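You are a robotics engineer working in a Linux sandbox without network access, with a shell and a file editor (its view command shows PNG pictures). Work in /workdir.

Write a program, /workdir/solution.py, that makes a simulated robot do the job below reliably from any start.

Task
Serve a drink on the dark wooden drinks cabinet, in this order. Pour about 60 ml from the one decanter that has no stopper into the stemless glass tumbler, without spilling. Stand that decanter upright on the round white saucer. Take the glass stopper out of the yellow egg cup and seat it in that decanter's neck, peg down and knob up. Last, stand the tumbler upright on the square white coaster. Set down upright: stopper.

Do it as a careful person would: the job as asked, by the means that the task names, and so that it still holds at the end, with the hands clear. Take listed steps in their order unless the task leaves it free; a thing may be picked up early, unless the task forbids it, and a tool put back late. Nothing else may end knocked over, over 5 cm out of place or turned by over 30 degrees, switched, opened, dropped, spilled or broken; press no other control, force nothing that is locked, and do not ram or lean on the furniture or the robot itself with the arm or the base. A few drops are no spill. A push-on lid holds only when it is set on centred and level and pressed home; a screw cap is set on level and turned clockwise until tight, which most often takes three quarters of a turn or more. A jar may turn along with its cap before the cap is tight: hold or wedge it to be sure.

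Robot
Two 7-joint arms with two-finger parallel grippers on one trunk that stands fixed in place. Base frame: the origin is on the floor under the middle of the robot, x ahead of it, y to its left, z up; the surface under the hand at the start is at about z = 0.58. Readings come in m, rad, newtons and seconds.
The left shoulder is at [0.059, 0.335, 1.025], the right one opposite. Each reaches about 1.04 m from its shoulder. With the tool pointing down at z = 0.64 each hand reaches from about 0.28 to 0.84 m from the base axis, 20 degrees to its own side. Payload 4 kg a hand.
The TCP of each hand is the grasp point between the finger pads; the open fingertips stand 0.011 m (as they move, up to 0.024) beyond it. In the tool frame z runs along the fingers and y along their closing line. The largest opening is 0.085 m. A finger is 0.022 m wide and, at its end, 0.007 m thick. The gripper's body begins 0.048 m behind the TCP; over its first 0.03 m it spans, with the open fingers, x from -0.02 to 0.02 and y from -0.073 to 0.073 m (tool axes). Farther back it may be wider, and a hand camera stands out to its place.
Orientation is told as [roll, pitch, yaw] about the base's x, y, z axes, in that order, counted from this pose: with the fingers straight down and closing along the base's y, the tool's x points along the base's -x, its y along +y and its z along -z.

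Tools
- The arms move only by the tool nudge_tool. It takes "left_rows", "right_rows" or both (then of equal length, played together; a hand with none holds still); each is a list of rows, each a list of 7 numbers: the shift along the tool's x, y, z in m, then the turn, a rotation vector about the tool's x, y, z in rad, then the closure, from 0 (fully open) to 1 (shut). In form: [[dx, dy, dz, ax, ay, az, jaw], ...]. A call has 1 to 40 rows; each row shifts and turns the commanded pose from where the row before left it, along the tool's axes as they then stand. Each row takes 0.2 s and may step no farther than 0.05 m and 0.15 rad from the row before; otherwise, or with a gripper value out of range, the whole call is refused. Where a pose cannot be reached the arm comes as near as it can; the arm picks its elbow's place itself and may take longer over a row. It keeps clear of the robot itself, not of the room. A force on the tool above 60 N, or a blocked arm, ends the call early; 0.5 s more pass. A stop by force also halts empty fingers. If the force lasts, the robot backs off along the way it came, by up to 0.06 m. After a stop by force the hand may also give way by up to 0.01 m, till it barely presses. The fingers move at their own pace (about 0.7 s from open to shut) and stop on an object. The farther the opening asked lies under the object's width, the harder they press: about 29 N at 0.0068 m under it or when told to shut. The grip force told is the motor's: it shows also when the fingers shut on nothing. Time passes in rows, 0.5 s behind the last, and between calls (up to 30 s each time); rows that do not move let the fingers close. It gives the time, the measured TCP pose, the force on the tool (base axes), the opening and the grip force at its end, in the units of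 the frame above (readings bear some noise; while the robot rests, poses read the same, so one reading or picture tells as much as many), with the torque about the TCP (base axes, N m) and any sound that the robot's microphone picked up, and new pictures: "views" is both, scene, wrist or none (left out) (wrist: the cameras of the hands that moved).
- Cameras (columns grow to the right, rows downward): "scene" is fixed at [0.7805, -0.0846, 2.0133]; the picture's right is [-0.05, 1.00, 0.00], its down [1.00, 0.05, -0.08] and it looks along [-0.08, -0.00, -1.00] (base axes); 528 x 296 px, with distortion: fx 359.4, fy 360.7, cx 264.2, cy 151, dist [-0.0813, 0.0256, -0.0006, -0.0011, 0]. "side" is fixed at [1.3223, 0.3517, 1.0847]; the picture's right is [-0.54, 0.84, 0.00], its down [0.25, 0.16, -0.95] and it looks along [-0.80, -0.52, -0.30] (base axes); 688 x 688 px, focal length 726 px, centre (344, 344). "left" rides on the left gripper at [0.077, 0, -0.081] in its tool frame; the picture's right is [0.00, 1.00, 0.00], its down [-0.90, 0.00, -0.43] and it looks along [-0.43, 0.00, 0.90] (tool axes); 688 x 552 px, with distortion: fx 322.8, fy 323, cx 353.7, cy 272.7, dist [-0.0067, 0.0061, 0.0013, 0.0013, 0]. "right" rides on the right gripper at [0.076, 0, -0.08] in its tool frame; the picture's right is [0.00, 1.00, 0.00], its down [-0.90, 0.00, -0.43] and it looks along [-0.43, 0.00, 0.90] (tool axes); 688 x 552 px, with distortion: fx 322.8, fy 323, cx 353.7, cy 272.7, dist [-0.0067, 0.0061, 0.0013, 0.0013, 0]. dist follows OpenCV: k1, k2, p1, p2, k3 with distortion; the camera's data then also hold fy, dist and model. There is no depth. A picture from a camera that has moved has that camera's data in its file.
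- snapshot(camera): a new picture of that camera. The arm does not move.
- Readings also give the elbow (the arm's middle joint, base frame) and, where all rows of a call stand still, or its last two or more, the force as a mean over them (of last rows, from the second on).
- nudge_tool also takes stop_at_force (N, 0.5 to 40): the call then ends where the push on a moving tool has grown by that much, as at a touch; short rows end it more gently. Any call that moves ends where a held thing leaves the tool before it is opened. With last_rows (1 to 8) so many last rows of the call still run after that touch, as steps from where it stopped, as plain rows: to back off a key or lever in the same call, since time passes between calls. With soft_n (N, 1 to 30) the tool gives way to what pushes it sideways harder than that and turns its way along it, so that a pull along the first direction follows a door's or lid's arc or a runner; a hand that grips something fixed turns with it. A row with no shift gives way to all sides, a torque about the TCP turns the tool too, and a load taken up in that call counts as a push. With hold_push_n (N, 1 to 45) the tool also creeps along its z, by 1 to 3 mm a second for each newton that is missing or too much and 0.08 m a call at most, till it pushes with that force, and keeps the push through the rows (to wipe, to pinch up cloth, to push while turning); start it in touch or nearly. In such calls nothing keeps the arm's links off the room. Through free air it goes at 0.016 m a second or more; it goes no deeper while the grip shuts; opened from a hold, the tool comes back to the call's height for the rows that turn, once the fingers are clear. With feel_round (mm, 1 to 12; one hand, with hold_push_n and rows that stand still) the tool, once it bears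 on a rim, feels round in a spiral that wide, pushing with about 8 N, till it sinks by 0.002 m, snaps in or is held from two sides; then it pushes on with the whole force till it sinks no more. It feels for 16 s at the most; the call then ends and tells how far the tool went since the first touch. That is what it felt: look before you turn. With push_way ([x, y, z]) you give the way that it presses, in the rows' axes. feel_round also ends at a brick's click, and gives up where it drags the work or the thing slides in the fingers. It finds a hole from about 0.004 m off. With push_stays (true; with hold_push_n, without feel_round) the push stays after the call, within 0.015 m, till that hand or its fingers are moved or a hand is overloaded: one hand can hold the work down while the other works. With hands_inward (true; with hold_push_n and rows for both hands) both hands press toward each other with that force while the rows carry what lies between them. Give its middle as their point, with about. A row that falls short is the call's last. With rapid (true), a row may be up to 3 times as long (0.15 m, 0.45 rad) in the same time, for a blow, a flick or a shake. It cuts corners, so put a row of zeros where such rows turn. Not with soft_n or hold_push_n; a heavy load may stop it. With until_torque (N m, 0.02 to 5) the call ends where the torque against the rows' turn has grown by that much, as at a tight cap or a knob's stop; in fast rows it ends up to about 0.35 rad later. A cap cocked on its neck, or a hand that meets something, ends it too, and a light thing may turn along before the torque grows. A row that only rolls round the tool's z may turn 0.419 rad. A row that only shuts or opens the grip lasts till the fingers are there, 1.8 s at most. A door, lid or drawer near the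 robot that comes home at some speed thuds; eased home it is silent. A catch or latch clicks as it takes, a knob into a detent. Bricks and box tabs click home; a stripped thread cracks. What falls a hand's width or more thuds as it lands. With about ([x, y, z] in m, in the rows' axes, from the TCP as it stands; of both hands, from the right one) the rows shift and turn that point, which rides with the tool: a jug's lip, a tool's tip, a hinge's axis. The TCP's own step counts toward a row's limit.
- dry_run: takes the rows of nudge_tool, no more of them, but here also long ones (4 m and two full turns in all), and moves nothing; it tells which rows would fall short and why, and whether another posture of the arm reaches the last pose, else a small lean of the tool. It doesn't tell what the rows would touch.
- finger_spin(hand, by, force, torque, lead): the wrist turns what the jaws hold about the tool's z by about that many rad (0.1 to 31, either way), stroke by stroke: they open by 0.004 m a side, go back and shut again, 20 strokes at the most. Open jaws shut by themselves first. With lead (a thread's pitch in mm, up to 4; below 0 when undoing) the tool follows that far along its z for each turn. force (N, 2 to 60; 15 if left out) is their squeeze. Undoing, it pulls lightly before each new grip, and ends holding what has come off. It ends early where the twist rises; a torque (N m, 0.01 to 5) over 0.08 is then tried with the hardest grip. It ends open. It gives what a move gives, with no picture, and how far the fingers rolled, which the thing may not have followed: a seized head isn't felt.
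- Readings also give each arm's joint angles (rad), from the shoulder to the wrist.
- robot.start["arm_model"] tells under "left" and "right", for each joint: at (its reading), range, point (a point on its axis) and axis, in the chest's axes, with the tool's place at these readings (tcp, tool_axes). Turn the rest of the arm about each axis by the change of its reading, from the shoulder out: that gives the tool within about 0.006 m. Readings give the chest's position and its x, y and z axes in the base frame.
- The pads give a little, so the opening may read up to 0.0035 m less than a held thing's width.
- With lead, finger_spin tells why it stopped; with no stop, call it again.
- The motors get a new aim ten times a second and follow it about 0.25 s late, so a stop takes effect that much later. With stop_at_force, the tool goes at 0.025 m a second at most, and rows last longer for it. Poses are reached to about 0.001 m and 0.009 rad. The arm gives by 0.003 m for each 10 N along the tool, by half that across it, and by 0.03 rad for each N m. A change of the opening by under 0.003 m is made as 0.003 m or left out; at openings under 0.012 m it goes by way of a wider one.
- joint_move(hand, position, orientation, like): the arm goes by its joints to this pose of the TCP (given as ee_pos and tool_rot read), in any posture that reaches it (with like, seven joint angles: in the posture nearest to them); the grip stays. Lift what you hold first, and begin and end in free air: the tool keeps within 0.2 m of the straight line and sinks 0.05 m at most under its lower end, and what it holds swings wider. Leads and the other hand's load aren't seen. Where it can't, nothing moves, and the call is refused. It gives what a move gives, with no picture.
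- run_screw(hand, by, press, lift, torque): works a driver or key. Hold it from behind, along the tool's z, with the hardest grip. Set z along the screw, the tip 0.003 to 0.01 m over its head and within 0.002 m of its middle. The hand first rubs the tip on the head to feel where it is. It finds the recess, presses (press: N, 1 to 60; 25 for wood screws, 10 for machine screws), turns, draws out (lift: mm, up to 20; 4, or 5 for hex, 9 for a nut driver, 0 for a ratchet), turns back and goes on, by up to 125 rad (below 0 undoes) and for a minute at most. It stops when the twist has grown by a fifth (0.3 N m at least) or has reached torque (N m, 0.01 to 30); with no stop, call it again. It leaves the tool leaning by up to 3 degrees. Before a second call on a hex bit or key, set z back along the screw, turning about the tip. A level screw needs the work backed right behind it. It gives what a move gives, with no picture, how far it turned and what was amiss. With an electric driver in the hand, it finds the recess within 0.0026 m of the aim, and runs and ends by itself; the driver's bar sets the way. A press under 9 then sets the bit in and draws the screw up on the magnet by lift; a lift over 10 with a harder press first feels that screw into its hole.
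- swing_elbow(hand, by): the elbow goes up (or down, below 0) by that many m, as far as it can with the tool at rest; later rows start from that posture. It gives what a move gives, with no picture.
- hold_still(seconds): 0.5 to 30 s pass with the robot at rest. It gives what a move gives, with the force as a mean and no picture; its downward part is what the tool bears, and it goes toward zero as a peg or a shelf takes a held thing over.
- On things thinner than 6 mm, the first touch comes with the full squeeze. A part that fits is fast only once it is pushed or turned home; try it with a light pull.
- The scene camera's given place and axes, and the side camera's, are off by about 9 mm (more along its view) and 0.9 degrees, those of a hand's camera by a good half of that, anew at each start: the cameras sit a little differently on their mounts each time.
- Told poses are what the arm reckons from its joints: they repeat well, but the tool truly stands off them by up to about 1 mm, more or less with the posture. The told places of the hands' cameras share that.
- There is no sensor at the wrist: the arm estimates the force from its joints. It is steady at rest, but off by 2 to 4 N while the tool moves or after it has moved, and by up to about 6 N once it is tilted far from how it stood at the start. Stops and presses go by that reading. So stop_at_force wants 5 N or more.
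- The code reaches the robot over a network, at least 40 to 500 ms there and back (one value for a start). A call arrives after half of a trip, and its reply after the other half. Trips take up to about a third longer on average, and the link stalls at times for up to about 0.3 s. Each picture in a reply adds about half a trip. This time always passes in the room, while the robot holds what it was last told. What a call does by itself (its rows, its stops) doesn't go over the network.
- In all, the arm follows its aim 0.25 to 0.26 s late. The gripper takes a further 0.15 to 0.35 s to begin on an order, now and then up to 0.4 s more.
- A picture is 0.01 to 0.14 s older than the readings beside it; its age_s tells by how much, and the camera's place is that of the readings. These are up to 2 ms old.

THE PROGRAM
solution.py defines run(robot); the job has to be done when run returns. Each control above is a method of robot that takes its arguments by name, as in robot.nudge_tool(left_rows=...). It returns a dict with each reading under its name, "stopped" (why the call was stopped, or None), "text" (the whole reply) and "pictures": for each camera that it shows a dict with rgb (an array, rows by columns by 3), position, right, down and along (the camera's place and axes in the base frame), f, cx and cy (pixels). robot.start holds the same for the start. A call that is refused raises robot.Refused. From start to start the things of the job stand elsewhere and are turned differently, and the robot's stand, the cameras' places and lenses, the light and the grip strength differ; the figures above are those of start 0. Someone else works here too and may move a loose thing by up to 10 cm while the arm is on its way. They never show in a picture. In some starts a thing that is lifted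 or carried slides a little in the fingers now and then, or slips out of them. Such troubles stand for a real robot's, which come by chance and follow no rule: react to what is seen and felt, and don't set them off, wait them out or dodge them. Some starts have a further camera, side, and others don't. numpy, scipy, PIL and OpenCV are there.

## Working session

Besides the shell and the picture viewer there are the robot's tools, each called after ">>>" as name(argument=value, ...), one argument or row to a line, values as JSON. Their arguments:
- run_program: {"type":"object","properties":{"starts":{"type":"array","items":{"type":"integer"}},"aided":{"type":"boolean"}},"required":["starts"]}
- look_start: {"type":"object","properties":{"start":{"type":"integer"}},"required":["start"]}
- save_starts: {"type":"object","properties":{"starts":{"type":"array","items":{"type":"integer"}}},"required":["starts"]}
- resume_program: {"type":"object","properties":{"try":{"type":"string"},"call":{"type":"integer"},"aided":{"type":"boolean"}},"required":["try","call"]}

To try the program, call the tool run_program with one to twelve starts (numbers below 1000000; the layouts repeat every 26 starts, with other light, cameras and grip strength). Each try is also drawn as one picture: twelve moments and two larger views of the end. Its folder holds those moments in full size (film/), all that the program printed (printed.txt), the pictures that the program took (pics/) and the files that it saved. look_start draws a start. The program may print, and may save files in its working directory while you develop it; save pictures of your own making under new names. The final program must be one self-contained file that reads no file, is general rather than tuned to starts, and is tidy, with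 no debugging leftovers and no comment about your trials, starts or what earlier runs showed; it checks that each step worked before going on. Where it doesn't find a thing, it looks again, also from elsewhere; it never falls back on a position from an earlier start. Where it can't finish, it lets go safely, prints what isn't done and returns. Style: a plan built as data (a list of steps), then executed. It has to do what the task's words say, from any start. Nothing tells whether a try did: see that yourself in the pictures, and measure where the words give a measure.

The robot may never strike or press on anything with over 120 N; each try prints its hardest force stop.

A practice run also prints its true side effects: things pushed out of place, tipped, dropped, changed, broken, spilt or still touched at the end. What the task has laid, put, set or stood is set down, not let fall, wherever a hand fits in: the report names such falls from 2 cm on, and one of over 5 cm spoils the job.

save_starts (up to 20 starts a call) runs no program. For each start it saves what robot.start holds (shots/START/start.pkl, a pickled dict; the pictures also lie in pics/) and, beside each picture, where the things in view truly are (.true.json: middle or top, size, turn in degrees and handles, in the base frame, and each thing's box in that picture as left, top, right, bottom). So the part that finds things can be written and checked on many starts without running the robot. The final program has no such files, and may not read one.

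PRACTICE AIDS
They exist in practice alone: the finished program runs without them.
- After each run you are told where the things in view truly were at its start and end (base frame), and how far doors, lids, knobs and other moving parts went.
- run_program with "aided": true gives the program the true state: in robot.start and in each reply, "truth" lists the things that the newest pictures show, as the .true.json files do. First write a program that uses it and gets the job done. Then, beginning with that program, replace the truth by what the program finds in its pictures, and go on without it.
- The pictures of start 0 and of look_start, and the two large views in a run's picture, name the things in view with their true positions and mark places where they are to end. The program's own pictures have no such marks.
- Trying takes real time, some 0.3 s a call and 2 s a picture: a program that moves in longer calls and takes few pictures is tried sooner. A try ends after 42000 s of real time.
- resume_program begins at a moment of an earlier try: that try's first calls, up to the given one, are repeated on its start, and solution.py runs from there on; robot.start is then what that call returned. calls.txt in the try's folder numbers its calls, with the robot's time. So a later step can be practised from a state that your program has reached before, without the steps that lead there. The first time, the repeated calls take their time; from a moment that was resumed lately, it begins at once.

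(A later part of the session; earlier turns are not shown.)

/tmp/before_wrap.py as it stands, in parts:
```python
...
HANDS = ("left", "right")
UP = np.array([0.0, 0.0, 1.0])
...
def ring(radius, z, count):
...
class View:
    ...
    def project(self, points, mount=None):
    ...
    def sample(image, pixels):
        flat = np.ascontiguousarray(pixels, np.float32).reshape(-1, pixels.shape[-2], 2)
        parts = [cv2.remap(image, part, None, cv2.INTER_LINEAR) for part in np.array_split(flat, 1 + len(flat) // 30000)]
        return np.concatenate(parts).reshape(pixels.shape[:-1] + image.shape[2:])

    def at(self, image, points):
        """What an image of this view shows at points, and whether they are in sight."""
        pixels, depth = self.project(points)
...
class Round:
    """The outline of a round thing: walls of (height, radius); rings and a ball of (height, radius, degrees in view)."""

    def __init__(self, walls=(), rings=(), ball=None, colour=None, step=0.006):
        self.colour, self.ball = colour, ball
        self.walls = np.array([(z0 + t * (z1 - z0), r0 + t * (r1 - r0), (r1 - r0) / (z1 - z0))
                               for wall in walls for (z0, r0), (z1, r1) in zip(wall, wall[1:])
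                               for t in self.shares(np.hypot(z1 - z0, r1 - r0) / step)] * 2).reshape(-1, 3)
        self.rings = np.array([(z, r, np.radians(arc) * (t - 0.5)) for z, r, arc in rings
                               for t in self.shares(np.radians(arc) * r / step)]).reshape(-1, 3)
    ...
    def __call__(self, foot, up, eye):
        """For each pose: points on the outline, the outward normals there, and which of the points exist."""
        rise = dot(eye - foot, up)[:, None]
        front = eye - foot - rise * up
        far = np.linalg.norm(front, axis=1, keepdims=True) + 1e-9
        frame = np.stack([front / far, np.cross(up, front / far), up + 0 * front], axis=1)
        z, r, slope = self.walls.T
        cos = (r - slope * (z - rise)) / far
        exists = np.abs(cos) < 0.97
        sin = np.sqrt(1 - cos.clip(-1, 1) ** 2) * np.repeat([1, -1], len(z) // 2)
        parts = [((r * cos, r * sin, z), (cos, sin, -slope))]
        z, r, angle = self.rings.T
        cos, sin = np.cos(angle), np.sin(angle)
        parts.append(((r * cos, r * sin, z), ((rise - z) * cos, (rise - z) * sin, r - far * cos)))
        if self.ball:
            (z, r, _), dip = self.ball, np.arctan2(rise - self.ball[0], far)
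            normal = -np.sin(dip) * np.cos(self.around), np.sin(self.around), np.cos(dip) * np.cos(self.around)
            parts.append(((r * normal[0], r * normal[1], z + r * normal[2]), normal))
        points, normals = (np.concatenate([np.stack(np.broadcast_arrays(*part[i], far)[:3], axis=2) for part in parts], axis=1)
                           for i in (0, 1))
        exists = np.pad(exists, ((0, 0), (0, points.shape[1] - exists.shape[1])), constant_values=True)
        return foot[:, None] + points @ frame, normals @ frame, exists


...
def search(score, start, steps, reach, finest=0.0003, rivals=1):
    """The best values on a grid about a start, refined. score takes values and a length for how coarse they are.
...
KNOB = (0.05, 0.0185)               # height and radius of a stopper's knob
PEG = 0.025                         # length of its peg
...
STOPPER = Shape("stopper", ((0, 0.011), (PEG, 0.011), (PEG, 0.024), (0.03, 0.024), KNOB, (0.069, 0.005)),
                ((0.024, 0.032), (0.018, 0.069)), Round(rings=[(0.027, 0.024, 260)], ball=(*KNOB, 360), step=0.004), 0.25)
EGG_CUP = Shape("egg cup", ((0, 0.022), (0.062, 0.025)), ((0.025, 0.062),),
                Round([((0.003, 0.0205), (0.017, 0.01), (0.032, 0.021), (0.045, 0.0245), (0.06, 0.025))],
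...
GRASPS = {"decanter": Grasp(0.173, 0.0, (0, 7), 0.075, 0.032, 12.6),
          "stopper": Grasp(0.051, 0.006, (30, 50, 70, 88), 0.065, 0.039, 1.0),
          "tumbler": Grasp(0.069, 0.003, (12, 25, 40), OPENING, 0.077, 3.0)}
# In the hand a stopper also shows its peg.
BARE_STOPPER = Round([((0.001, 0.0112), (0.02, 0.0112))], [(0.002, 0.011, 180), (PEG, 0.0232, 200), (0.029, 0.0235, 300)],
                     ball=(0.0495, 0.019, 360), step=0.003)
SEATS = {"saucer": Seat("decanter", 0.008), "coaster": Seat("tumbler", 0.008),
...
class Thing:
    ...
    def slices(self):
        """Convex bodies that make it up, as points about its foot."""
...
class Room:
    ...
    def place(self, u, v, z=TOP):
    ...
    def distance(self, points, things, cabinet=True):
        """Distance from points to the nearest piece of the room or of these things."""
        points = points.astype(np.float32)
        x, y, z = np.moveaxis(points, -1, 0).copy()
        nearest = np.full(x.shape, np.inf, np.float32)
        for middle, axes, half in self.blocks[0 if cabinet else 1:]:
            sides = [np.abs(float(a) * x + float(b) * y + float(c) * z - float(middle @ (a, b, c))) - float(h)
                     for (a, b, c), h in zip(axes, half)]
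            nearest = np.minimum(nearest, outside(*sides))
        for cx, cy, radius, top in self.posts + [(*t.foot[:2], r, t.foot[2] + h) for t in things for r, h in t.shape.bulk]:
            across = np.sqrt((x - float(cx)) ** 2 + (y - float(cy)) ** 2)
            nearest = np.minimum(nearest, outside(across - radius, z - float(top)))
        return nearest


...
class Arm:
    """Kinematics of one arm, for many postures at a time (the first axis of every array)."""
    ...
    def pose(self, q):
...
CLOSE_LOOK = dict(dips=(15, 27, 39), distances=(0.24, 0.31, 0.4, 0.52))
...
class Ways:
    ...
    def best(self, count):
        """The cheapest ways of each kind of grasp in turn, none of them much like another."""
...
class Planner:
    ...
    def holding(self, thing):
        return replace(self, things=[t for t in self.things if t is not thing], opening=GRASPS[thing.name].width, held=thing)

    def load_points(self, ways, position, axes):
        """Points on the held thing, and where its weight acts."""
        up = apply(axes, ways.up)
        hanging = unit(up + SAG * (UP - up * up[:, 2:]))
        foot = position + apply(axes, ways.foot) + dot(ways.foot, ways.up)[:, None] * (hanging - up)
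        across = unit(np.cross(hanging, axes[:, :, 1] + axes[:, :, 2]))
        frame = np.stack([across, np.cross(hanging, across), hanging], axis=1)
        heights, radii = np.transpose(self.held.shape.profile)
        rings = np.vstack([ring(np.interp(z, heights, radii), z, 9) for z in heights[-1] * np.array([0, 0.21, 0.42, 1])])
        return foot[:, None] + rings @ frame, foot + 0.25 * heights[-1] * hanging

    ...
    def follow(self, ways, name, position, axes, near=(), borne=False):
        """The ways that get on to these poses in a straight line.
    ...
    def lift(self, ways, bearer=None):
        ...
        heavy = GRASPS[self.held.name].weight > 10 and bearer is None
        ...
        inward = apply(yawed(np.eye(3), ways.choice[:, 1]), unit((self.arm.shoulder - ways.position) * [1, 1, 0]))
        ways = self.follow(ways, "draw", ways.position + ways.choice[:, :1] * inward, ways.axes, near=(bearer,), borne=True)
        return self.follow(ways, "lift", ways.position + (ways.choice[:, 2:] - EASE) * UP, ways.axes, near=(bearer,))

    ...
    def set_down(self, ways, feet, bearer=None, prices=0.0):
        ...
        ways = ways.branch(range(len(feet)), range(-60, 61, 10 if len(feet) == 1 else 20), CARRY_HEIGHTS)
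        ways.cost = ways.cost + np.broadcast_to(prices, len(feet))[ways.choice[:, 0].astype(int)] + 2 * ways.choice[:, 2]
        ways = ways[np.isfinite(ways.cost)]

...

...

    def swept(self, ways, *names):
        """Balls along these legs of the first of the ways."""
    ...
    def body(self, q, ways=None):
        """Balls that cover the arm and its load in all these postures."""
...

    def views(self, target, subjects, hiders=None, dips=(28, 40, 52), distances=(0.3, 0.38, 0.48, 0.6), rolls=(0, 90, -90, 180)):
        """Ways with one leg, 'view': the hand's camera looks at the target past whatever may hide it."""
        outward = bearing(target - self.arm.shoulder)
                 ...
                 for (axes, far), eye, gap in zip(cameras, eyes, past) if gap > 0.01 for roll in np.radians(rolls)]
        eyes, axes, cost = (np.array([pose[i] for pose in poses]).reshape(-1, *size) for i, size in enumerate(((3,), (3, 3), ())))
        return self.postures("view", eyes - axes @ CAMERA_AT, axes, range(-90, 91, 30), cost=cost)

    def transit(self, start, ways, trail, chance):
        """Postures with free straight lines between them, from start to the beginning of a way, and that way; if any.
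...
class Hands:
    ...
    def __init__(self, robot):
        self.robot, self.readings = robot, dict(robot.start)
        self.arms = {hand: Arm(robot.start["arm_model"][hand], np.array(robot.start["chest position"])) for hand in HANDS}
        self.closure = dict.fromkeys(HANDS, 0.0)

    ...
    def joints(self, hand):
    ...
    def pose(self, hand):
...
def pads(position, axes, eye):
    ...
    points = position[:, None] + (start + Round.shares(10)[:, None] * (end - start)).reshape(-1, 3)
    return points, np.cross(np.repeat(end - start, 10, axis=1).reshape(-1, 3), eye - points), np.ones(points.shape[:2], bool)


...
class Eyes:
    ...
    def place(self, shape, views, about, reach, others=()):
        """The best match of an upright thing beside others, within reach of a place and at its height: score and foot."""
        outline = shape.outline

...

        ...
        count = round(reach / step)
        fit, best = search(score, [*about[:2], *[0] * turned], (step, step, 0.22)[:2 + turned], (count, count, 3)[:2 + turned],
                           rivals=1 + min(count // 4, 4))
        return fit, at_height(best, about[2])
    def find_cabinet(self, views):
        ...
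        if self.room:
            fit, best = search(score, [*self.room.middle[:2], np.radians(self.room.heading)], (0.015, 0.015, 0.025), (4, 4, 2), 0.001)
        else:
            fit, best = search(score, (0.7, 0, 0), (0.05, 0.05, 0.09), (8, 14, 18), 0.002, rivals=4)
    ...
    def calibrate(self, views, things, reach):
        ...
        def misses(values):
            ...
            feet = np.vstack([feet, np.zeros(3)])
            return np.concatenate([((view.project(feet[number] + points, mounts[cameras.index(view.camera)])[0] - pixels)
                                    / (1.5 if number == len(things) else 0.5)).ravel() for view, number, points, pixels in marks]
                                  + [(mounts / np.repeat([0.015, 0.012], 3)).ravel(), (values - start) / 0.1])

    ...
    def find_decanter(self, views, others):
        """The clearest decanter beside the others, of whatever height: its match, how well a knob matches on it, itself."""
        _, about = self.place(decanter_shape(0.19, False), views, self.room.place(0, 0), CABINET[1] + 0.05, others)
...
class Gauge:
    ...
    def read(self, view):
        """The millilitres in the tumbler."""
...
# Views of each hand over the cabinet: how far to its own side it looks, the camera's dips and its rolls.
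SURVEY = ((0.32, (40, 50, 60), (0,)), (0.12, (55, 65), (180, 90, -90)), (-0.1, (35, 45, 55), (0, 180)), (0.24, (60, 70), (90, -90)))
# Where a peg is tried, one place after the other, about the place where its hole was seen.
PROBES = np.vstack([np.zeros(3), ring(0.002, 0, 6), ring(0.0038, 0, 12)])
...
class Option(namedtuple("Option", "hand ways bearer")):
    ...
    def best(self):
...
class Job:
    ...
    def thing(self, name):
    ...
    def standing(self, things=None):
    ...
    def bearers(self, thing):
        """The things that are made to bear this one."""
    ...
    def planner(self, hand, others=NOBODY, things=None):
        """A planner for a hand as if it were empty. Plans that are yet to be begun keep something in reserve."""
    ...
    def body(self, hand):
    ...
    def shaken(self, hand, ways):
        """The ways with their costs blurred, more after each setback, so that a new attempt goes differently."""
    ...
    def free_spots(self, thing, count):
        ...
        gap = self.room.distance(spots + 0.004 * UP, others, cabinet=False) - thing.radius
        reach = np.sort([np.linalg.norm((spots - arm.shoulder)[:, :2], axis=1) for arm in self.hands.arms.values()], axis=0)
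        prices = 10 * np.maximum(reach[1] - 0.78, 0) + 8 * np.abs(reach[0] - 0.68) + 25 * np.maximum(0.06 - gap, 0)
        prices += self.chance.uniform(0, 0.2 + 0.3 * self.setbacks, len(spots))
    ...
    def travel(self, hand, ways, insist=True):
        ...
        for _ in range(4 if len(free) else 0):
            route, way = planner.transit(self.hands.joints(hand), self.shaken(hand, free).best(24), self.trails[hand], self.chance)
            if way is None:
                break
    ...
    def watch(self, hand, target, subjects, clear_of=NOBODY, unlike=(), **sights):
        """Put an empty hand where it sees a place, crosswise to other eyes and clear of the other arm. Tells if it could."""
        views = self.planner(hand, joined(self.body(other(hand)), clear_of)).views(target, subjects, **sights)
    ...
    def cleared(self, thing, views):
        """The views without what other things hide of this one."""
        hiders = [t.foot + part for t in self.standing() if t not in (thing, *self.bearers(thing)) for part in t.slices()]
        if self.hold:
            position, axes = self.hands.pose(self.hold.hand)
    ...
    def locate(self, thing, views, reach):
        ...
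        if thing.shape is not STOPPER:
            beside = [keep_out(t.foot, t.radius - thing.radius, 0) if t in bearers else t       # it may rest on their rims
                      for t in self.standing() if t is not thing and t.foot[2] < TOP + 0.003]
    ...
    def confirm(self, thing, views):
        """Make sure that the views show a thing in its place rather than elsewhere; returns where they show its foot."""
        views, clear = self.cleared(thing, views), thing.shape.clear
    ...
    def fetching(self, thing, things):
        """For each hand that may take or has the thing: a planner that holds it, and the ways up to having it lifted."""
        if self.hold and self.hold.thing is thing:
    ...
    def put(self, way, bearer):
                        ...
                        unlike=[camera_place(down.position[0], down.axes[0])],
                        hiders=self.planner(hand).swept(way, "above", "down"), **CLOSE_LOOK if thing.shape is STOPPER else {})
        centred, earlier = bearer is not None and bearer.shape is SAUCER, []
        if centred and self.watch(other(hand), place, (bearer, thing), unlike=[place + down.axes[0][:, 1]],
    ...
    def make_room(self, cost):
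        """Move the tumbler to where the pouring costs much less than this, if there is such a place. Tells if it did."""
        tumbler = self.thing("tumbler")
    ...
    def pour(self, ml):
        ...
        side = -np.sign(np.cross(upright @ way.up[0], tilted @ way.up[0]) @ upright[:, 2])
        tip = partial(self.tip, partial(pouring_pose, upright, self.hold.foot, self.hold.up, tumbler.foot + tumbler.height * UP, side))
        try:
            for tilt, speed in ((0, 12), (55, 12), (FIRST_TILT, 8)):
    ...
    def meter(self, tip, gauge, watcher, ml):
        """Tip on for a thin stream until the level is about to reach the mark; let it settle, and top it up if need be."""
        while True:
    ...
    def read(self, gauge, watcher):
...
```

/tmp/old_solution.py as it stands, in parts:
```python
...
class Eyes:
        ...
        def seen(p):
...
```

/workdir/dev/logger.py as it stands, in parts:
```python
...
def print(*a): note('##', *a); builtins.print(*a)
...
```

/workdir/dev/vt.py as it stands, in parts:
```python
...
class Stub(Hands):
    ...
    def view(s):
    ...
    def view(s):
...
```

```bash
cd /workdir && cat > /tmp/wrap.py <<'EOF'
import re
def sub(path, old, new):
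    s = open(path).read()
    assert s.count(old) == 1, (path, old, s.count(old))
    open(path, "w").write(s.replace(old, new))
B, C, E, F, G, H = ("src/" + n for n in ("b_view.py", "c_things.py", "e_plan.py", "f_hands.py", "g_eyes.py", "h_job.py"))
sub(B, "parts = [cv2.remap(image, part, None, cv2.INTER_LINEAR) for part in np.array_split(flat, 1 + len(flat) // 30000)]",
       "parts = [cv2.remap(image, part, None, cv2.INTER_LINEAR)\n                 for part in np.array_split(flat, 1 + len(flat) // 30000)]")
sub(B, '"""The outline of a round thing: walls of (height, radius); rings and a ball of (height, radius, degrees in view)."""',
       '"""A round thing\'s outline: walls of (height, radius); rings and a ball of (height, radius, degrees in view)."""')
sub(B, "points, normals = (np.concatenate([np.stack(np.broadcast_arrays(*part[i], far)[:3], axis=2) for part in parts], axis=1)\n                           for i in (0, 1))",
       "points, normals = (np.concatenate([np.stack(np.broadcast_arrays(*part[i], far)[:3], axis=2)\n                                           for part in parts], axis=1) for i in (0, 1))")
sub(C, "((0.024, 0.032), (0.018, 0.069)), Round(rings=[(0.027, 0.024, 260)], ball=(*KNOB, 360), step=0.004), 0.25)",
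       "((0.024, 0.032), (0.018, 0.069)),\n                Round(rings=[(0.027, 0.024, 260)], ball=(*KNOB, 360), step=0.004), 0.25)")
sub(C, "BARE_STOPPER = Round([((0.001, 0.0112), (0.02, 0.0112))], [(0.002, 0.011, 180), (PEG, 0.0232, 200), (0.029, 0.0235, 300)],",
       "BARE_STOPPER = Round([((0.001, 0.0112), (0.02, 0.0112))],\n                     [(0.002, 0.011, 180), (PEG, 0.0232, 200), (0.029, 0.0235, 300)],")
sub(C, "for cx, cy, radius, top in self.posts + [(*t.foot[:2], r, t.foot[2] + h) for t in things for r, h in t.shape.bulk]:",
       "for cx, cy, radius, top in self.posts + [(*t.foot[:2], r, t.foot[2] + h)\n                                                 for t in things for r, h in t.shape.bulk]:")
sub(E, "return replace(self, things=[t for t in self.things if t is not thing], opening=GRASPS[thing.name].width, held=thing)",
       "return replace(self, things=[t for t in self.things if t is not thing],\n                       opening=GRASPS[thing.name].width, held=thing)")
sub(E, "rings = np.vstack([ring(np.interp(z, heights, radii), z, 9) for z in heights[-1] * np.array([0, 0.21, 0.42, 1])])",
       "rings = np.vstack([ring(np.interp(z, heights, radii), z, 9)\n                           for z in heights[-1] * np.array([0, 0.21, 0.42, 1])])")
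sub(E, 'ways = self.follow(ways, "draw", ways.position + ways.choice[:, :1] * inward, ways.axes, near=(bearer,), borne=True)',
       'ways = self.follow(ways, "draw", ways.position + ways.choice[:, :1] * inward, ways.axes,\n                           near=(bearer,), borne=True)')
sub(E, "ways.cost = ways.cost + np.broadcast_to(prices, len(feet))[ways.choice[:, 0].astype(int)] + 2 * ways.choice[:, 2]",
       "ways.cost = (ways.cost + np.broadcast_to(prices, len(feet))[ways.choice[:, 0].astype(int)]\n                     + 2 * ways.choice[:, 2])")
sub(E, "def views(self, target, subjects, hiders=None, dips=(28, 40, 52), distances=(0.3, 0.38, 0.48, 0.6), rolls=(0, 90, -90, 180)):",
       "def views(self, target, subjects, hiders=None, dips=(28, 40, 52), distances=(0.3, 0.38, 0.48, 0.6),\n              rolls=(0, 90, -90, 180)):")
sub(E, "eyes, axes, cost = (np.array([pose[i] for pose in poses]).reshape(-1, *size) for i, size in enumerate(((3,), (3, 3), ())))",
       "eyes, axes, cost = (np.array([pose[i] for pose in poses]).reshape(-1, *size)\n                            for i, size in enumerate(((3,), (3, 3), ())))")
sub(F, 'self.arms = {hand: Arm(robot.start["arm_model"][hand], np.array(robot.start["chest position"])) for hand in HANDS}',
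       'self.arms = {hand: Arm(robot.start["arm_model"][hand], np.array(robot.start["chest position"]))\n                     for hand in HANDS}')
sub(G, "return points, np.cross(np.repeat(end - start, 10, axis=1).reshape(-1, 3), eye - points), np.ones(points.shape[:2], bool)",
       "return (points, np.cross(np.repeat(end - start, 10, axis=1).reshape(-1, 3), eye - points),\n            np.ones(points.shape[:2], bool))")
sub(G, '"""The best match of an upright thing beside others, within reach of a place and at its height: score and foot."""',
       '"""The best match of an upright thing beside others, in reach of a place and at its height: score, foot."""')
sub(G, "fit, best = search(score, [*about[:2], *[0] * turned], (step, step, 0.22)[:2 + turned], (count, count, 3)[:2 + turned],\n                           rivals=1 + min(count // 4, 4))",
       "fit, best = search(score, [*about[:2], *[0] * turned], (step, step, 0.22)[:2 + turned],\n                           (count, count, 3)[:2 + turned], rivals=1 + min(count // 4, 4))")
sub(G, "fit, best = search(score, [*self.room.middle[:2], np.radians(self.room.heading)], (0.015, 0.015, 0.025), (4, 4, 2), 0.001)",
       "fit, best = search(score, [*self.room.middle[:2], np.radians(self.room.heading)],\n                               (0.015, 0.015, 0.025), (4, 4, 2), 0.001)")
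sub(G, """return np.concatenate([((view.project(feet[number] + points, mounts[cameras.index(view.camera)])[0] - pixels)
                                    / (1.5 if number == len(things) else 0.5)).ravel() for view, number, points, pixels in marks]
                                  + [(mounts / np.repeat([0.015, 0.012], 3)).ravel(), (values - start) / 0.1])""",
       """return np.concatenate(
                [((view.project(feet[number] + points, mounts[cameras.index(view.camera)])[0] - pixels)
                  / (1.5 if number == len(things) else 0.5)).ravel() for view, number, points, pixels in marks]
                + [(mounts / np.repeat([0.015, 0.012], 3)).ravel(), (values - start) / 0.1])""")
sub(G, '"""The clearest decanter beside the others, of whatever height: its match, how well a knob matches on it, itself."""',
       '"""The clearest decanter beside the others, of any height: its match, the match of a knob on it, itself."""')
sub(H, "SURVEY = ((0.32, (40, 50, 60), (0,)), (0.12, (55, 65), (180, 90, -90)), (-0.1, (35, 45, 55), (0, 180)), (0.24, (60, 70), (90, -90)))",
       "SURVEY = ((0.32, (40, 50, 60), (0,)), (0.12, (55, 65), (180, 90, -90)),\n          (-0.1, (35, 45, 55), (0, 180)), (0.24, (60, 70), (90, -90)))")
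sub(H, "reach = np.sort([np.linalg.norm((spots - arm.shoulder)[:, :2], axis=1) for arm in self.hands.arms.values()], axis=0)",
       "reach = np.sort([np.linalg.norm((spots - arm.shoulder)[:, :2], axis=1)\n                         for arm in self.hands.arms.values()], axis=0)")
sub(H, "route, way = planner.transit(self.hands.joints(hand), self.shaken(hand, free).best(24), self.trails[hand], self.chance)",
       "route, way = planner.transit(self.hands.joints(hand), self.shaken(hand, free).best(24),\n                                         self.trails[hand], self.chance)")
sub(H, '"""Put an empty hand where it sees a place, crosswise to other eyes and clear of the other arm. Tells if it could."""',
       '"""Put an empty hand where it sees a place, crosswise to other eyes, clear of the other arm; if it can."""')
sub(H, "hiders = [t.foot + part for t in self.standing() if t not in (thing, *self.bearers(thing)) for part in t.slices()]",
       "hiders = [t.foot + part for t in self.standing() if t not in (thing, *self.bearers(thing))\n                  for part in t.slices()]")
sub(H, "if t in bearers else t       # it may rest on their rims", "if t in bearers else t  # it may rest on their rims")
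sub(H, '"""Make sure that the views show a thing in its place rather than elsewhere; returns where they show its foot."""',
       '"""Make sure that the views show a thing in its place rather than elsewhere; returns its foot as seen."""')
sub(H, '"""For each hand that may take or has the thing: a planner that holds it, and the ways up to having it lifted."""',
       '"""For each hand that may take or has the thing: a planner that holds it, and the ways up to its lifting."""')
sub(H, 'hiders=self.planner(hand).swept(way, "above", "down"), **CLOSE_LOOK if thing.shape is STOPPER else {})',
       'hiders=self.planner(hand).swept(way, "above", "down"),\n                        **CLOSE_LOOK if thing.shape is STOPPER else {})')
sub(H, '"""Move the tumbler to where the pouring costs much less than this, if there is such a place. Tells if it did."""',
       '"""Move the tumbler to where pouring costs much less than this, if there is such a place. Tells if it did."""')
sub(H, "tip = partial(self.tip, partial(pouring_pose, upright, self.hold.foot, self.hold.up, tumbler.foot + tumbler.height * UP, side))",
       "tip = partial(self.tip, partial(pouring_pose, upright, self.hold.foot, self.hold.up,\n                                        tumbler.foot + tumbler.height * UP, side))")
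sub(H, '"""Tip on for a thin stream until the level is about to reach the mark; let it settle, and top it up if need be."""',
       '"""Tip on for a thin stream until the level is about to reach the mark; let it settle; top up if need be."""')
import glob
for i, p in enumerate(sorted(glob.glob("src/*.py"))):
    s = open(p).read().strip("\n") + "\n"
    open(p, "w").write(("\n\n" if i else "") + s)
EOF
python3 /tmp/wrap.py && dev/build.sh final && awk 'length>120 {print FILENAME":"FNR":"length}' solution.py
python3 - <<'EOF'
import ast
def strip(p):
    t = ast.parse(open(p).read())
    for n in ast.walk(t):
        if isinstance(n,(ast.FunctionDef,ast.ClassDef,ast.Module)) and ast.get_docstring(n): n.body=n.body[1:]
    return ast.dump(t)
print("same code:", strip('/tmp/before_wrap.py')==strip('/workdir/solution.py'))
EOF
python3 -m pyflakes solution.py 2>&1 | head; grep -n "open(\|truth\|pickle\|imwrite\|start [0-9]" solution.py
```

```text
1887 solution.py
same code: True
python3.13: No module named pyflakes
```

>>> run_program(
  starts=[89,91,93,94,95,97,98,99,101,105],
  aided=false,
)

```text
start 89: the program ran to its end; ended at 532 s after 262 calls; force stops 0; side effects: none; picture: runs/025_start89/film.png
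truly, at the start (base frame, m): sherry decanter middle [0.932, 0.054, 0.681], turned -122.0 degrees; tumbler middle [0.842, -0.184, 0.626], turned -113.0 degrees; saucer top [0.693, -0.273, 0.585], turned 80.0 degrees; sherry decanter stopper middle [0.75, 0.029, 0.651], turned -45.0 degrees; marble coaster middle [0.513, -0.173, 0.584], turned 158.0 degrees; brandy decanter stopper middle [0.573, -0.417, 0.801], turned -45.0 degrees; port decanter stopper middle [0.46, -0.53, 0.771], turned -45.0 degrees; sherry glass middle [0.422, -0.223, 0.635], turned -45.0 degrees
truly, at the end (base frame, m): sherry decanter middle [0.693, -0.271, 0.689], turned -159.0 degrees; tumbler middle [0.513, -0.171, 0.634], turned -142.0 degrees; saucer top [0.693, -0.273, 0.585], turned 80.0 degrees; sherry decanter stopper middle [0.691, -0.267, 0.799], turned -64.0 degrees; marble coaster middle [0.513, -0.173, 0.584], turned 158.0 degrees; brandy decanter stopper middle [0.573, -0.417, 0.801], turned -45.0 degrees; port decanter stopper middle [0.46, -0.53, 0.771], turned -45.0 degrees; brandy decanter middle [0.573, -0.417, 0.686], turned -45.0 degrees; sherry glass middle [0.422, -0.223, 0.635], turned -45.0 degrees; port decanter middle [0.46, -0.53, 0.671], turned -45.0 degrees
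truly, parts that move: left glass slider slides from 0 (shut) to 360 (open) mm: 0 at the start, 0 to 0 on the way, 0 at the end; right glass slider slides from 0 (shut) to 360 (open) mm: 0 at the start, 0 to 0 on the way, 0 at the end
done, with about 57 ml in the tumbler

start 91: the program ran to its end; ended at 470 s after 234 calls; force stops 0; side effects: none; picture: runs/025_start91/film.png
truly, at the start (base frame, m): sherry decanter middle [0.905, -0.069, 0.681], turned 23.0 degrees; tumbler middle [0.618, -0.042, 0.626], turned -81.0 degrees; saucer top [0.764, -0.222, 0.585], turned 3.0 degrees; sherry decanter stopper middle [0.714, -0.007, 0.651], turned -45.0 degrees; marble coaster middle [0.516, -0.147, 0.584], turned 117.0 degrees; brandy decanter stopper middle [0.538, -0.452, 0.801], turned -45.0 degrees; sherry glass middle [0.43, -0.249, 0.635], turned -45.0 degrees; port decanter stopper middle [0.424, -0.566, 0.771], turned -45.0 degrees; brandy decanter middle [0.538, -0.452, 0.686], turned -45.0 degrees
truly, at the end (base frame, m): sherry decanter middle [0.768, -0.224, 0.689], turned -6.0 degrees; tumbler middle [0.516, -0.149, 0.634], turned -91.0 degrees; saucer top [0.764, -0.222, 0.585], turned 3.0 degrees; sherry decanter stopper middle [0.774, -0.226, 0.799], turned -64.0 degrees; marble coaster middle [0.516, -0.147, 0.584], turned 117.0 degrees; brandy decanter stopper middle [0.538, -0.452, 0.801], turned -45.0 degrees; port decanter stopper middle [0.424, -0.566, 0.771], turned -45.0 degrees; brandy decanter middle [0.538, -0.452, 0.686], turned -45.0 degrees; sherry glass middle [0.43, -0.249, 0.635], turned -45.0 degrees
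truly, parts that move: left glass slider slides from 0 (shut) to 360 (open) mm: 0 at the start, 0 to 0 on the way, 0 at the end; right glass slider slides from 0 (shut) to 360 (open) mm: 0 at the start, 0 to 0 on the way, 0 at the end
done, with about 59 ml in the tumbler

start 93: the program ran to its end; ended at 552 s after 278 calls; force stops 0; side effects: none; picture: runs/025_start93/film.png
truly, at the start (base frame, m): sherry decanter middle [0.945, -0.001, 0.681], turned -158.0 degrees; tumbler middle [0.646, -0.114, 0.626], turned 3.0 degrees; saucer top [0.755, -0.304, 0.585], turned -115.0 degrees; sherry decanter stopper middle [0.785, -0.007, 0.651], turned -45.0 degrees; marble coaster middle [0.516, -0.233, 0.584], turned 13.0 degrees; brandy decanter stopper middle [0.608, -0.452, 0.801], turned -45.0 degrees; port decanter stopper middle [0.495, -0.565, 0.771], turned -45.0 degrees; sherry glass middle [0.424, -0.326, 0.635], turned -45.0 degrees; brandy decanter middle [0.608, -0.452, 0.686], turned -45.0 degrees; port decanter middle [0.495, -0.565, 0.671], turned -45.0 degrees; blue-rimmed saucer middle [0.755, -0.304, 0.589], turned -115.0 degrees; sherry glass middle [0.325, -0.524, 0.635], turned -45.0 degrees
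truly, at the end (base frame, m): sherry decanter middle [0.756, -0.303, 0.689], turned 165.0 degrees; tumbler middle [0.516, -0.233, 0.634], turned -11.0 degrees; saucer top [0.754, -0.303, 0.585], turned -114.0 degrees; sherry decanter stopper middle [0.761, -0.304, 0.799], turned -67.0 degrees; marble coaster middle [0.516, -0.233, 0.584], turned 13.0 degrees
truly, parts that move: left glass slider slides from 0 (shut) to 360 (open) mm: 0 at the start, 0 to 0 on the way, 0 at the end; right glass slider slides from 0 (shut) to 360 (open) mm: 0 at the start, 0 to 0 on the way, 0 at the end
done, with about 61 ml in the tumbler

start 94: the program ran to its end; ended at 514 s after 282 calls; force stops 0; side effects: none; picture: runs/025_start94/film.png
truly, at the start (base frame, m): sherry decanter middle [0.917, -0.043, 0.681], turned -115.0 degrees; tumbler middle [0.777, -0.21, 0.626], turned 73.0 degrees; saucer top [0.665, -0.367, 0.585], turned -36.0 degrees; sherry decanter stopper middle [0.75, -0.042, 0.651], turned -45.0 degrees; marble coaster middle [0.483, -0.262, 0.584], turned 65.0 degrees; brandy decanter stopper middle [0.573, -0.488, 0.801], turned -45.0 degrees; port decanter stopper middle [0.46, -0.601, 0.771], turned -45.0 degrees; sherry glass middle [0.406, -0.343, 0.635], turned -45.0 degrees; brandy decanter middle [0.573, -0.488, 0.686], turned -45.0 degrees
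truly, at the end (base frame, m): sherry decanter middle [0.666, -0.368, 0.688], turned -172.0 degrees; tumbler middle [0.484, -0.262, 0.634], turned 45.0 degrees; saucer top [0.665, -0.368, 0.585], turned -36.0 degrees; sherry decanter stopper middle [0.669, -0.369, 0.798], turned -70.0 degrees; marble coaster middle [0.483, -0.262, 0.584], turned 65.0 degrees; brandy decanter stopper middle [0.573, -0.488, 0.801], turned -45.0 degrees; port decanter stopper middle [0.46, -0.601, 0.771], turned -45.0 degrees; brandy decanter middle [0.573, -0.488, 0.686], turned -45.0 degrees; sherry glass middle [0.406, -0.343, 0.635], turned -45.0 degrees
truly, parts that move: left glass slider slides from 0 (shut) to 360 (open) mm: 0 at the start, 0 to 0 on the way, 0 at the end; right glass slider slides from 0 (shut) to 360 (open) mm: 0 at the start, 0 to 0 on the way, 0 at the end
done, with about 61 ml in the tumbler

start 95: the program ran to its end; ended at 517 s after 293 calls; force stops 0; side effects: none; picture: runs/025_start95/film.png
truly, at the start (base frame, m): sherry decanter middle [0.921, -0.068, 0.681], turned 37.0 degrees; tumbler middle [0.678, -0.057, 0.626], turned 127.0 degrees; saucer top [0.754, -0.274, 0.585], turned -179.0 degrees; sherry decanter stopper middle [0.785, -0.007, 0.651], turned -45.0 degrees; marble coaster middle [0.555, -0.21, 0.584], turned -158.0 degrees; brandy decanter stopper middle [0.608, -0.452, 0.801], turned -45.0 degrees; port decanter stopper middle [0.495, -0.565, 0.771], turned -45.0 degrees; sherry glass middle [0.431, -0.319, 0.635], turned -45.0 degrees; brandy decanter middle [0.608, -0.452, 0.686], turned -45.0 degrees; port decanter middle [0.495, -0.565, 0.671], turned -45.0 degrees; blue-rimmed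 saucer middle [0.754, -0.274, 0.589], turned -179.0 degrees; sherry glass middle [0.332, -0.517, 0.635], turned -45.0 degrees
truly, at the end (base frame, m): sherry decanter middle [0.754, -0.277, 0.689], turned -7.0 degrees; tumbler middle [0.555, -0.211, 0.634], turned 111.0 degrees; saucer top [0.753, -0.276, 0.585], turned -180.0 degrees; sherry decanter stopper middle [0.757, -0.279, 0.799], turned -85.0 degrees; marble coaster middle [0.555, -0.21, 0.584], turned -158.0 degrees
truly, parts that move: left glass slider slides from 0 (shut) to 360 (open) mm: 0 at the start, 0 to 0 on the way, 0 at the end; right glass slider slides from 0 (shut) to 360 (open) mm: 0 at the start, 0 to 0 on the way, 0 at the end
done, with about 59 ml in the tumbler

start 97: the program ran to its end; ended at 541 s after 292 calls; force stops 0; side effects: none; picture: runs/025_start97/film.png
truly, at the start (base frame, m): sherry decanter middle [0.906, 0.14, 0.681], turned 46.0 degrees; tumbler middle [0.834, -0.021, 0.626], turned -170.0 degrees; saucer top [0.776, -0.177, 0.585], turned -26.0 degrees; sherry decanter stopper middle [0.75, 0.029, 0.651], turned -45.0 degrees; marble coaster middle [0.544, -0.189, 0.584], turned 41.0 degrees; brandy decanter stopper middle [0.573, -0.417, 0.801], turned -45.0 degrees; sherry glass middle [0.408, -0.21, 0.635], turned -45.0 degrees; port decanter stopper middle [0.46, -0.53, 0.771], turned -45.0 degrees; brandy decanter middle [0.573, -0.417, 0.686], turned -45.0 degrees; sherry glass middle [0.811, 0.193, 0.635], turned -45.0 degrees; sherry glass middle [0.309, -0.408, 0.635], turned -45.0 degrees
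truly, at the end (base frame, m): sherry decanter middle [0.774, -0.177, 0.689], turned 11.0 degrees; tumbler middle [0.544, -0.188, 0.634], turned 138.0 degrees; saucer top [0.776, -0.177, 0.585], turned -26.0 degrees; sherry decanter stopper middle [0.771, -0.175, 0.799], turned -60.0 degrees; marble coaster middle [0.544, -0.189, 0.584], turned 41.0 degrees; brandy decanter stopper middle [0.573, -0.417, 0.801], turned -45.0 degrees; port decanter stopper middle [0.46, -0.53, 0.771], turned -45.0 degrees; brandy decanter middle [0.573, -0.417, 0.686], turned -45.0 degrees; sherry glass middle [0.408, -0.21, 0.635], turned -45.0 degrees; port decanter middle [0.46, -0.53, 0.671], turned -45.0 degrees
truly, parts that move: left glass slider slides from 0 (shut) to 360 (open) mm: 0 at the start, 0 to 0 on the way, 0 at the end
done, with about 63 ml in the tumbler

start 98: the program ran to its end; ended at 546 s after 241 calls; force stops 0; side effects: none; picture: runs/025_start98/film.png
truly, at the start (base frame, m): sherry decanter middle [0.956, -0.089, 0.681], turned -137.0 degrees; tumbler middle [0.659, -0.086, 0.626], turned 143.0 degrees; saucer top [0.696, -0.295, 0.585], turned -155.0 degrees; sherry decanter stopper middle [0.749, 0.032, 0.651], turned -46.0 degrees; marble coaster middle [0.407, -0.325, 0.584], turned 13.0 degrees; brandy decanter stopper middle [0.573, -0.417, 0.801], turned -45.0 degrees; port decanter stopper middle [0.46, -0.53, 0.771], turned -45.0 degrees; sherry glass middle [0.458, -0.221, 0.635], turned -45.0 degrees; egg cup middle [0.747, 0.028, 0.611], turned -46.0 degrees; brandy decanter middle [0.573, -0.417, 0.686], turned -45.0 degrees
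truly, at the end (base frame, m): sherry decanter middle [0.699, -0.297, 0.689], turned -166.0 degrees; tumbler middle [0.408, -0.325, 0.634], turned 140.0 degrees; saucer top [0.697, -0.295, 0.585], turned -155.0 degrees; sherry decanter stopper middle [0.704, -0.301, 0.799], turned -70.0 degrees; marble coaster middle [0.407, -0.325, 0.584], turned 13.0 degrees; brandy decanter stopper middle [0.573, -0.417, 0.801], turned -45.0 degrees; port decanter stopper middle [0.46, -0.53, 0.771], turned -45.0 degrees; brandy decanter middle [0.573, -0.417, 0.686], turned -45.0 degrees; sherry glass middle [0.458, -0.221, 0.635], turned -45.0 degrees; port decanter middle [0.46, -0.53, 0.671], turned -45.0 degrees; sherry glass middle [0.359, -0.419, 0.635], turned -45.0 degrees
truly, parts that move: left glass slider slides from 0 (shut) to 360 (open) mm: 0 at the start, 0 to 0 on the way, 0 at the end; right glass slider slides from 0 (shut) to 360 (open) mm: 0 at the start, 0 to 0 on the way, 0 at the end
done, with about 62 ml in the tumbler

start 99: the program ran to its end; ended at 507 s after 243 calls; force stops 0; side effects: tumbler tipped; spilled 55 ml or g; something was spilt; picture: runs/025_start99/film.png
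truly, at the start (base frame, m): sherry decanter middle [0.937, 0.039, 0.681], turned 61.0 degrees; tumbler middle [0.545, -0.034, 0.626], turned 121.0 degrees; saucer top [0.72, -0.083, 0.585], turned 136.0 degrees; sherry decanter stopper middle [0.749, 0.099, 0.651], turned -45.0 degrees; marble coaster middle [0.376, -0.254, 0.584], turned -175.0 degrees; brandy decanter stopper middle [0.573, -0.346, 0.801], turned -45.0 degrees; port decanter stopper middle [0.46, -0.459, 0.771], turned -45.0 degrees; brandy decanter middle [0.573, -0.346, 0.686], turned -45.0 degrees; sherry glass middle [0.477, -0.208, 0.635], turned -45.0 degrees; port decanter middle [0.46, -0.459, 0.671], turned -45.0 degrees; sherry glass middle [0.378, -0.406, 0.635], turned -45.0 degrees
truly, at the end (base frame, m): sherry decanter middle [0.72, -0.083, 0.689], turned 41.0 degrees; tumbler middle [0.609, 0.04, 0.618], turned 139.0 degrees; saucer top [0.72, -0.083, 0.585], turned 136.0 degrees; sherry decanter stopper middle [0.722, -0.084, 0.799], turned -58.0 degrees; marble coaster middle [0.376, -0.254, 0.584], turned -175.0 degrees; brandy decanter stopper middle [0.573, -0.346, 0.801], turned -45.0 degrees; port decanter stopper middle [0.46, -0.459, 0.771], turned -45.0 degrees; brandy decanter middle [0.573, -0.346, 0.686], turned -45.0 degrees; sherry glass middle [0.477, -0.208, 0.635], turned -45.0 degrees; port decanter middle [0.46, -0.459, 0.671], turned -45.0 degrees; sherry glass middle [0.378, -0.406, 0.635], turned -45.0 degrees
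truly, parts that move: right glass slider slides from 0 (shut) to 360 (open) mm: 0 at the start, 0 to 0 on the way, 0 at the end; left glass slider slides from 0 (shut) to 360 (open) mm: 0 at the start, 0 to 0 on the way, 0 at the end
stand the tumbler on the coaster: the left hand did not get there: stopped in row 7 (left hand): the held thing left the tool; the commanded pose is now the measured one
stand the tumbler on the coaster: the tumbler slipped out of the fingers
stand the tumbler on the coaster: there is no way to move it from where it is
stand the tumbler on the coaster: there is no way to move it from where it is
stand the tumbler on the coaster: there is no way to move it from where it is
stand the tumbler on the coaster: there is no way to move it from where it is
stand the tumbler on the coaster: there is no way to move it from where it is
stand the tumbler on the coaster: there is no way to move it from where it is
not done: stand the tumbler on the coaster; take the hands clear

start 101: the program ran to its end; ended at 642 s after 297 calls; force stops 0; side effects: none; picture: runs/025_start101/film.png
truly, at the start (base frame, m): sherry decanter middle [0.914, 0.093, 0.681], turned 124.0 degrees; tumbler middle [0.742, -0.035, 0.626], turned -45.0 degrees; saucer top [0.81, -0.234, 0.585], turned -118.0 degrees; sherry decanter stopper middle [0.785, 0.064, 0.651], turned -45.0 degrees; marble coaster middle [0.67, -0.101, 0.584], turned 44.0 degrees; brandy decanter stopper middle [0.608, -0.382, 0.801], turned -45.0 degrees; port decanter stopper middle [0.495, -0.495, 0.771], turned -45.0 degrees; sherry glass middle [0.495, -0.184, 0.635], turned -45.0 degrees; brandy decanter middle [0.608, -0.382, 0.686], turned -45.0 degrees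; sherry glass middle [0.396, -0.382, 0.635], turned -45.0 degrees; port decanter middle [0.495, -0.495, 0.671], turned -45.0 degrees
truly, at the end (base frame, m): sherry decanter middle [0.812, -0.233, 0.688], turned 107.0 degrees; tumbler middle [0.669, -0.098, 0.634], turned -32.0 degrees; saucer top [0.808, -0.234, 0.585], turned -118.0 degrees; sherry decanter stopper middle [0.818, -0.23, 0.798], turned -35.0 degrees; marble coaster middle [0.67, -0.101, 0.584], turned 44.0 degrees; brandy decanter stopper middle [0.608, -0.382, 0.801], turned -45.0 degrees; sherry glass middle [0.495, -0.184, 0.635], turned -45.0 degrees
truly, parts that move: left glass slider slides from 0 (shut) to 360 (open) mm: 0 at the start, 0 to 0 on the way, 0 at the end
done, with about 60 ml in the tumbler

start 105: the program ran to its end; ended at 485 s after 248 calls; force stops 0; side effects: none; picture: runs/025_start105/film.png
truly, at the start (base frame, m): sherry decanter middle [0.89, 0.044, 0.681], turned -53.0 degrees; tumbler middle [0.615, -0.08, 0.626], turned 36.0 degrees; saucer top [0.68, -0.252, 0.585], turned 12.0 degrees; sherry decanter stopper middle [0.75, 0.029, 0.651], turned -45.0 degrees; marble coaster middle [0.484, -0.315, 0.584], turned 31.0 degrees; brandy decanter stopper middle [0.573, -0.417, 0.801], turned -45.0 degrees; port decanter stopper middle [0.46, -0.53, 0.771], turned -45.0 degrees; brandy decanter middle [0.573, -0.417, 0.686], turned -45.0 degrees; sherry glass middle [0.408, -0.21, 0.635], turned -45.0 degrees; port decanter middle [0.46, -0.53, 0.671], turned -45.0 degrees; sherry glass middle [0.309, -0.408, 0.635], turned -45.0 degrees; blue-rimmed saucer middle [0.68, -0.252, 0.589], turned 12.0 degrees
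truly, at the end (base frame, m): sherry decanter middle [0.681, -0.253, 0.689], turned -86.0 degrees; tumbler middle [0.484, -0.315, 0.634], turned -7.0 degrees; sherry decanter stopper middle [0.683, -0.253, 0.799], turned -64.0 degrees; marble coaster middle [0.484, -0.315, 0.584], turned 31.0 degrees; brandy decanter stopper middle [0.573, -0.417, 0.801], turned -45.0 degrees; port decanter stopper middle [0.46, -0.53, 0.771], turned -45.0 degrees; brandy decanter middle [0.573, -0.417, 0.686], turned -45.0 degrees; sherry glass middle [0.408, -0.21, 0.635], turned -45.0 degrees; port decanter middle [0.46, -0.53, 0.671], turned -45.0 degrees
truly, parts that move: left glass slider slides from 0 (shut) to 360 (open) mm: 0 at the start, 0 to 0 on the way, 0 at the end; right glass slider slides from 0 (shut) to 360 (open) mm: 0 at the start, 0 to 0 on the way, 0 at the end
done, with about 58 ml in the tumbler
```

```bash
cd /workdir && ls runs/025_start99 && tail -60 runs/025_start99/calls.txt | cut -c1-260 && ls runs/025_start99/pics | tail -40 && cat dev/sheet.py dev/ft.py
```

```text
calls.txt
film
film.png
pics
printed.txt
solution.py
184 343.9 s nudge_tool
185 348.3 s nudge_tool
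186 351.9 s nudge_tool
187 354.7 s nudge_tool
188 355.8 s hold_still
189 355.9 s snapshot
190 356.1 s snapshot
191 357.8 s nudge_tool
192 358.9 s hold_still
193 359.0 s snapshot
194 359.2 s snapshot
195 361.1 s nudge_tool
196 365.0 s nudge_tool
197 367.3 s nudge_tool
198 368.7 s nudge_tool
199 371.7 s nudge_tool
200 372.8 s hold_still
201 373.0 s snapshot
202 373.2 s snapshot
203 376.5 s joint_move
204 386.9 s joint_move
205 388.3 s nudge_tool
206 391.1 s joint_move
207 394.3 s joint_move
208 395.4 s hold_still
209 395.5 s snapshot
210 395.6 s snapshot
211 397.5 s nudge_tool
212 398.6 s hold_still
213 398.7 s snapshot
214 398.8 s snapshot
215 400.1 s nudge_tool
216 403.4 s nudge_tool
217 405.3 s nudge_tool
218 418.2 s joint_move
219 419.6 s nudge_tool
220 421.5 s nudge_tool
221 423.3 s nudge_tool
222 426.1 s nudge_tool
223 429.0 s nudge_tool
224 431.8 s nudge_tool
225 436.3 s joint_move
226 437.4 s hold_still
227 437.5 s snapshot
228 443.3 s joint_move
229 447.5 s joint_move
230 451.6 s joint_move
231 452.7 s hold_still
232 452.8 s snapshot
233 460.8 s joint_move
234 461.9 s hold_still
235 462.0 s snapshot
236 463.9 s joint_move
237 465.0 s hold_still
238 465.1 s snapshot
239 466.3 s hold_still
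240 466.4 s snapshot
241 498.1 s joint_move
242 502.3 s joint_move
243 506.9 s joint_move
195_left.json
195_left.png
204_left.json
204_left.png
205_right.json
205_right.png
208_left.json
208_left.png
209_right.json
209_right.png
221_left.json
221_left.png
222_right.json
222_right.png
226_left.json
226_left.png
227_right.json
227_right.png
234_left.json
234_left.png
235_right.json
235_right.png
243_left.json
243_left.png
244_right.json
244_right.png
247_left.json
247_left.png
248_right.json
248_right.png
262_left.json
262_left.png
268_right.json
268_right.png
271_left.json
271_left.png
274_right.json
274_right.png
276_scene.json
276_scene.png
# usage: sheet.py RUN FROM TO [cols] [width]: contact sheet of a try's own pictures
import sys,glob,cv2,numpy as np,os
run,a,b=sys.argv[1],int(sys.argv[2]),int(sys.argv[3]); cols=int(sys.argv[4]) if len(sys.argv)>4 else 5; w=int(sys.argv[5]) if len(sys.argv)>5 else 344
fs=[f for f in sorted(glob.glob(f'/workdir/runs/{run}/pics/*.png')) if a<=int(os.path.basename(f).split('_')[0])<=b]
ims=[]
for f in fs:
    im=cv2.resize(cv2.imread(f),(w,w*4//5),interpolation=cv2.INTER_AREA); cv2.putText(im,os.path.basename(f)[:-4],(3,14),0,0.5,(0,255,0),1); ims.append(im)
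while len(ims)%cols: ims.append(ims[0]*0)
cv2.imwrite('/tmp/a.png',np.vstack([np.hstack(ims[i:i+cols]) for i in range(0,len(ims),cols)])); print(len(fs))
# helpers for tries of the final build (pictures and camera data only)
exec(open('/workdir/dev/vt.py').read())
import json,os
def shots(run):
    out=[]
    for f in sorted(glob.glob(f'/workdir/runs/{run}/pics/*.png')):
        n,c=os.path.basename(f)[:-4].split('_')
        d={k:np.array(v) if isinstance(v,list) else v for k,v in json.load(open(f[:-3]+'json')).items()}
        out.append(dict(d,file=f,camera=c,call=int(n)))
    return out
def tool_of(s):
    R=np.column_stack([-s['down'],s['right'],s['along']]); R[:,0]=np.cross(R[:,1],R[:,2]); R=R@turn([0,CAMERA_LEAN,0])
    return s['position']-R@CAMERA_AT,R
class FH:
    def __init__(s): s.arms={}
def fview(E,s,width=0.085,others=()):
    s=dict(s,rgb=cv2.imread(s['file'])[...,::-1]); hid=[]
    if s['camera'] in HANDS:
        p,R=tool_of(s); hid=[p+part@R.T for part in gripper_parts(width)]
    for o,w in others:
        p2,R2=tool_of(o); hid+=[p2+part@R2.T for part in gripper_parts(w)]+[p2+R2@b[:3]+b[3]*BALL for b in HAND_BALLS[:7]]
    v=View(s,E.mounts,hid); v.tool=(p,R) if s['camera'] in HANDS and width>0.084 else None
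    return v
def fsurvey(run):
    S=shots(run); E=Eyes(None); cache=f'/tmp/{run}.pkl'
    if os.path.exists(cache):
        m,r,th=pickle.load(open(cache,'rb')); E.mounts.update(m); E.room=Room(*r)
        return S,E,[Thing(SHAPES.get(n,STOPPERED),f) for n,f in th]
    sv=[s for s in S if s['call']>0][:9]; V=[fview(E,s) for s in sv]; E.find_cabinet(V[:1]); things=E.find_all(V)
    pickle.dump((E.mounts,(E.room.middle,E.room.heading),[(t.name,t.foot) for t in things]),open(cache,'wb'))
    return S,E,things
def mm(v): return '(' + ' '.join('%.1f' % x for x in 1000 * np.asarray(v)) + ')'
```

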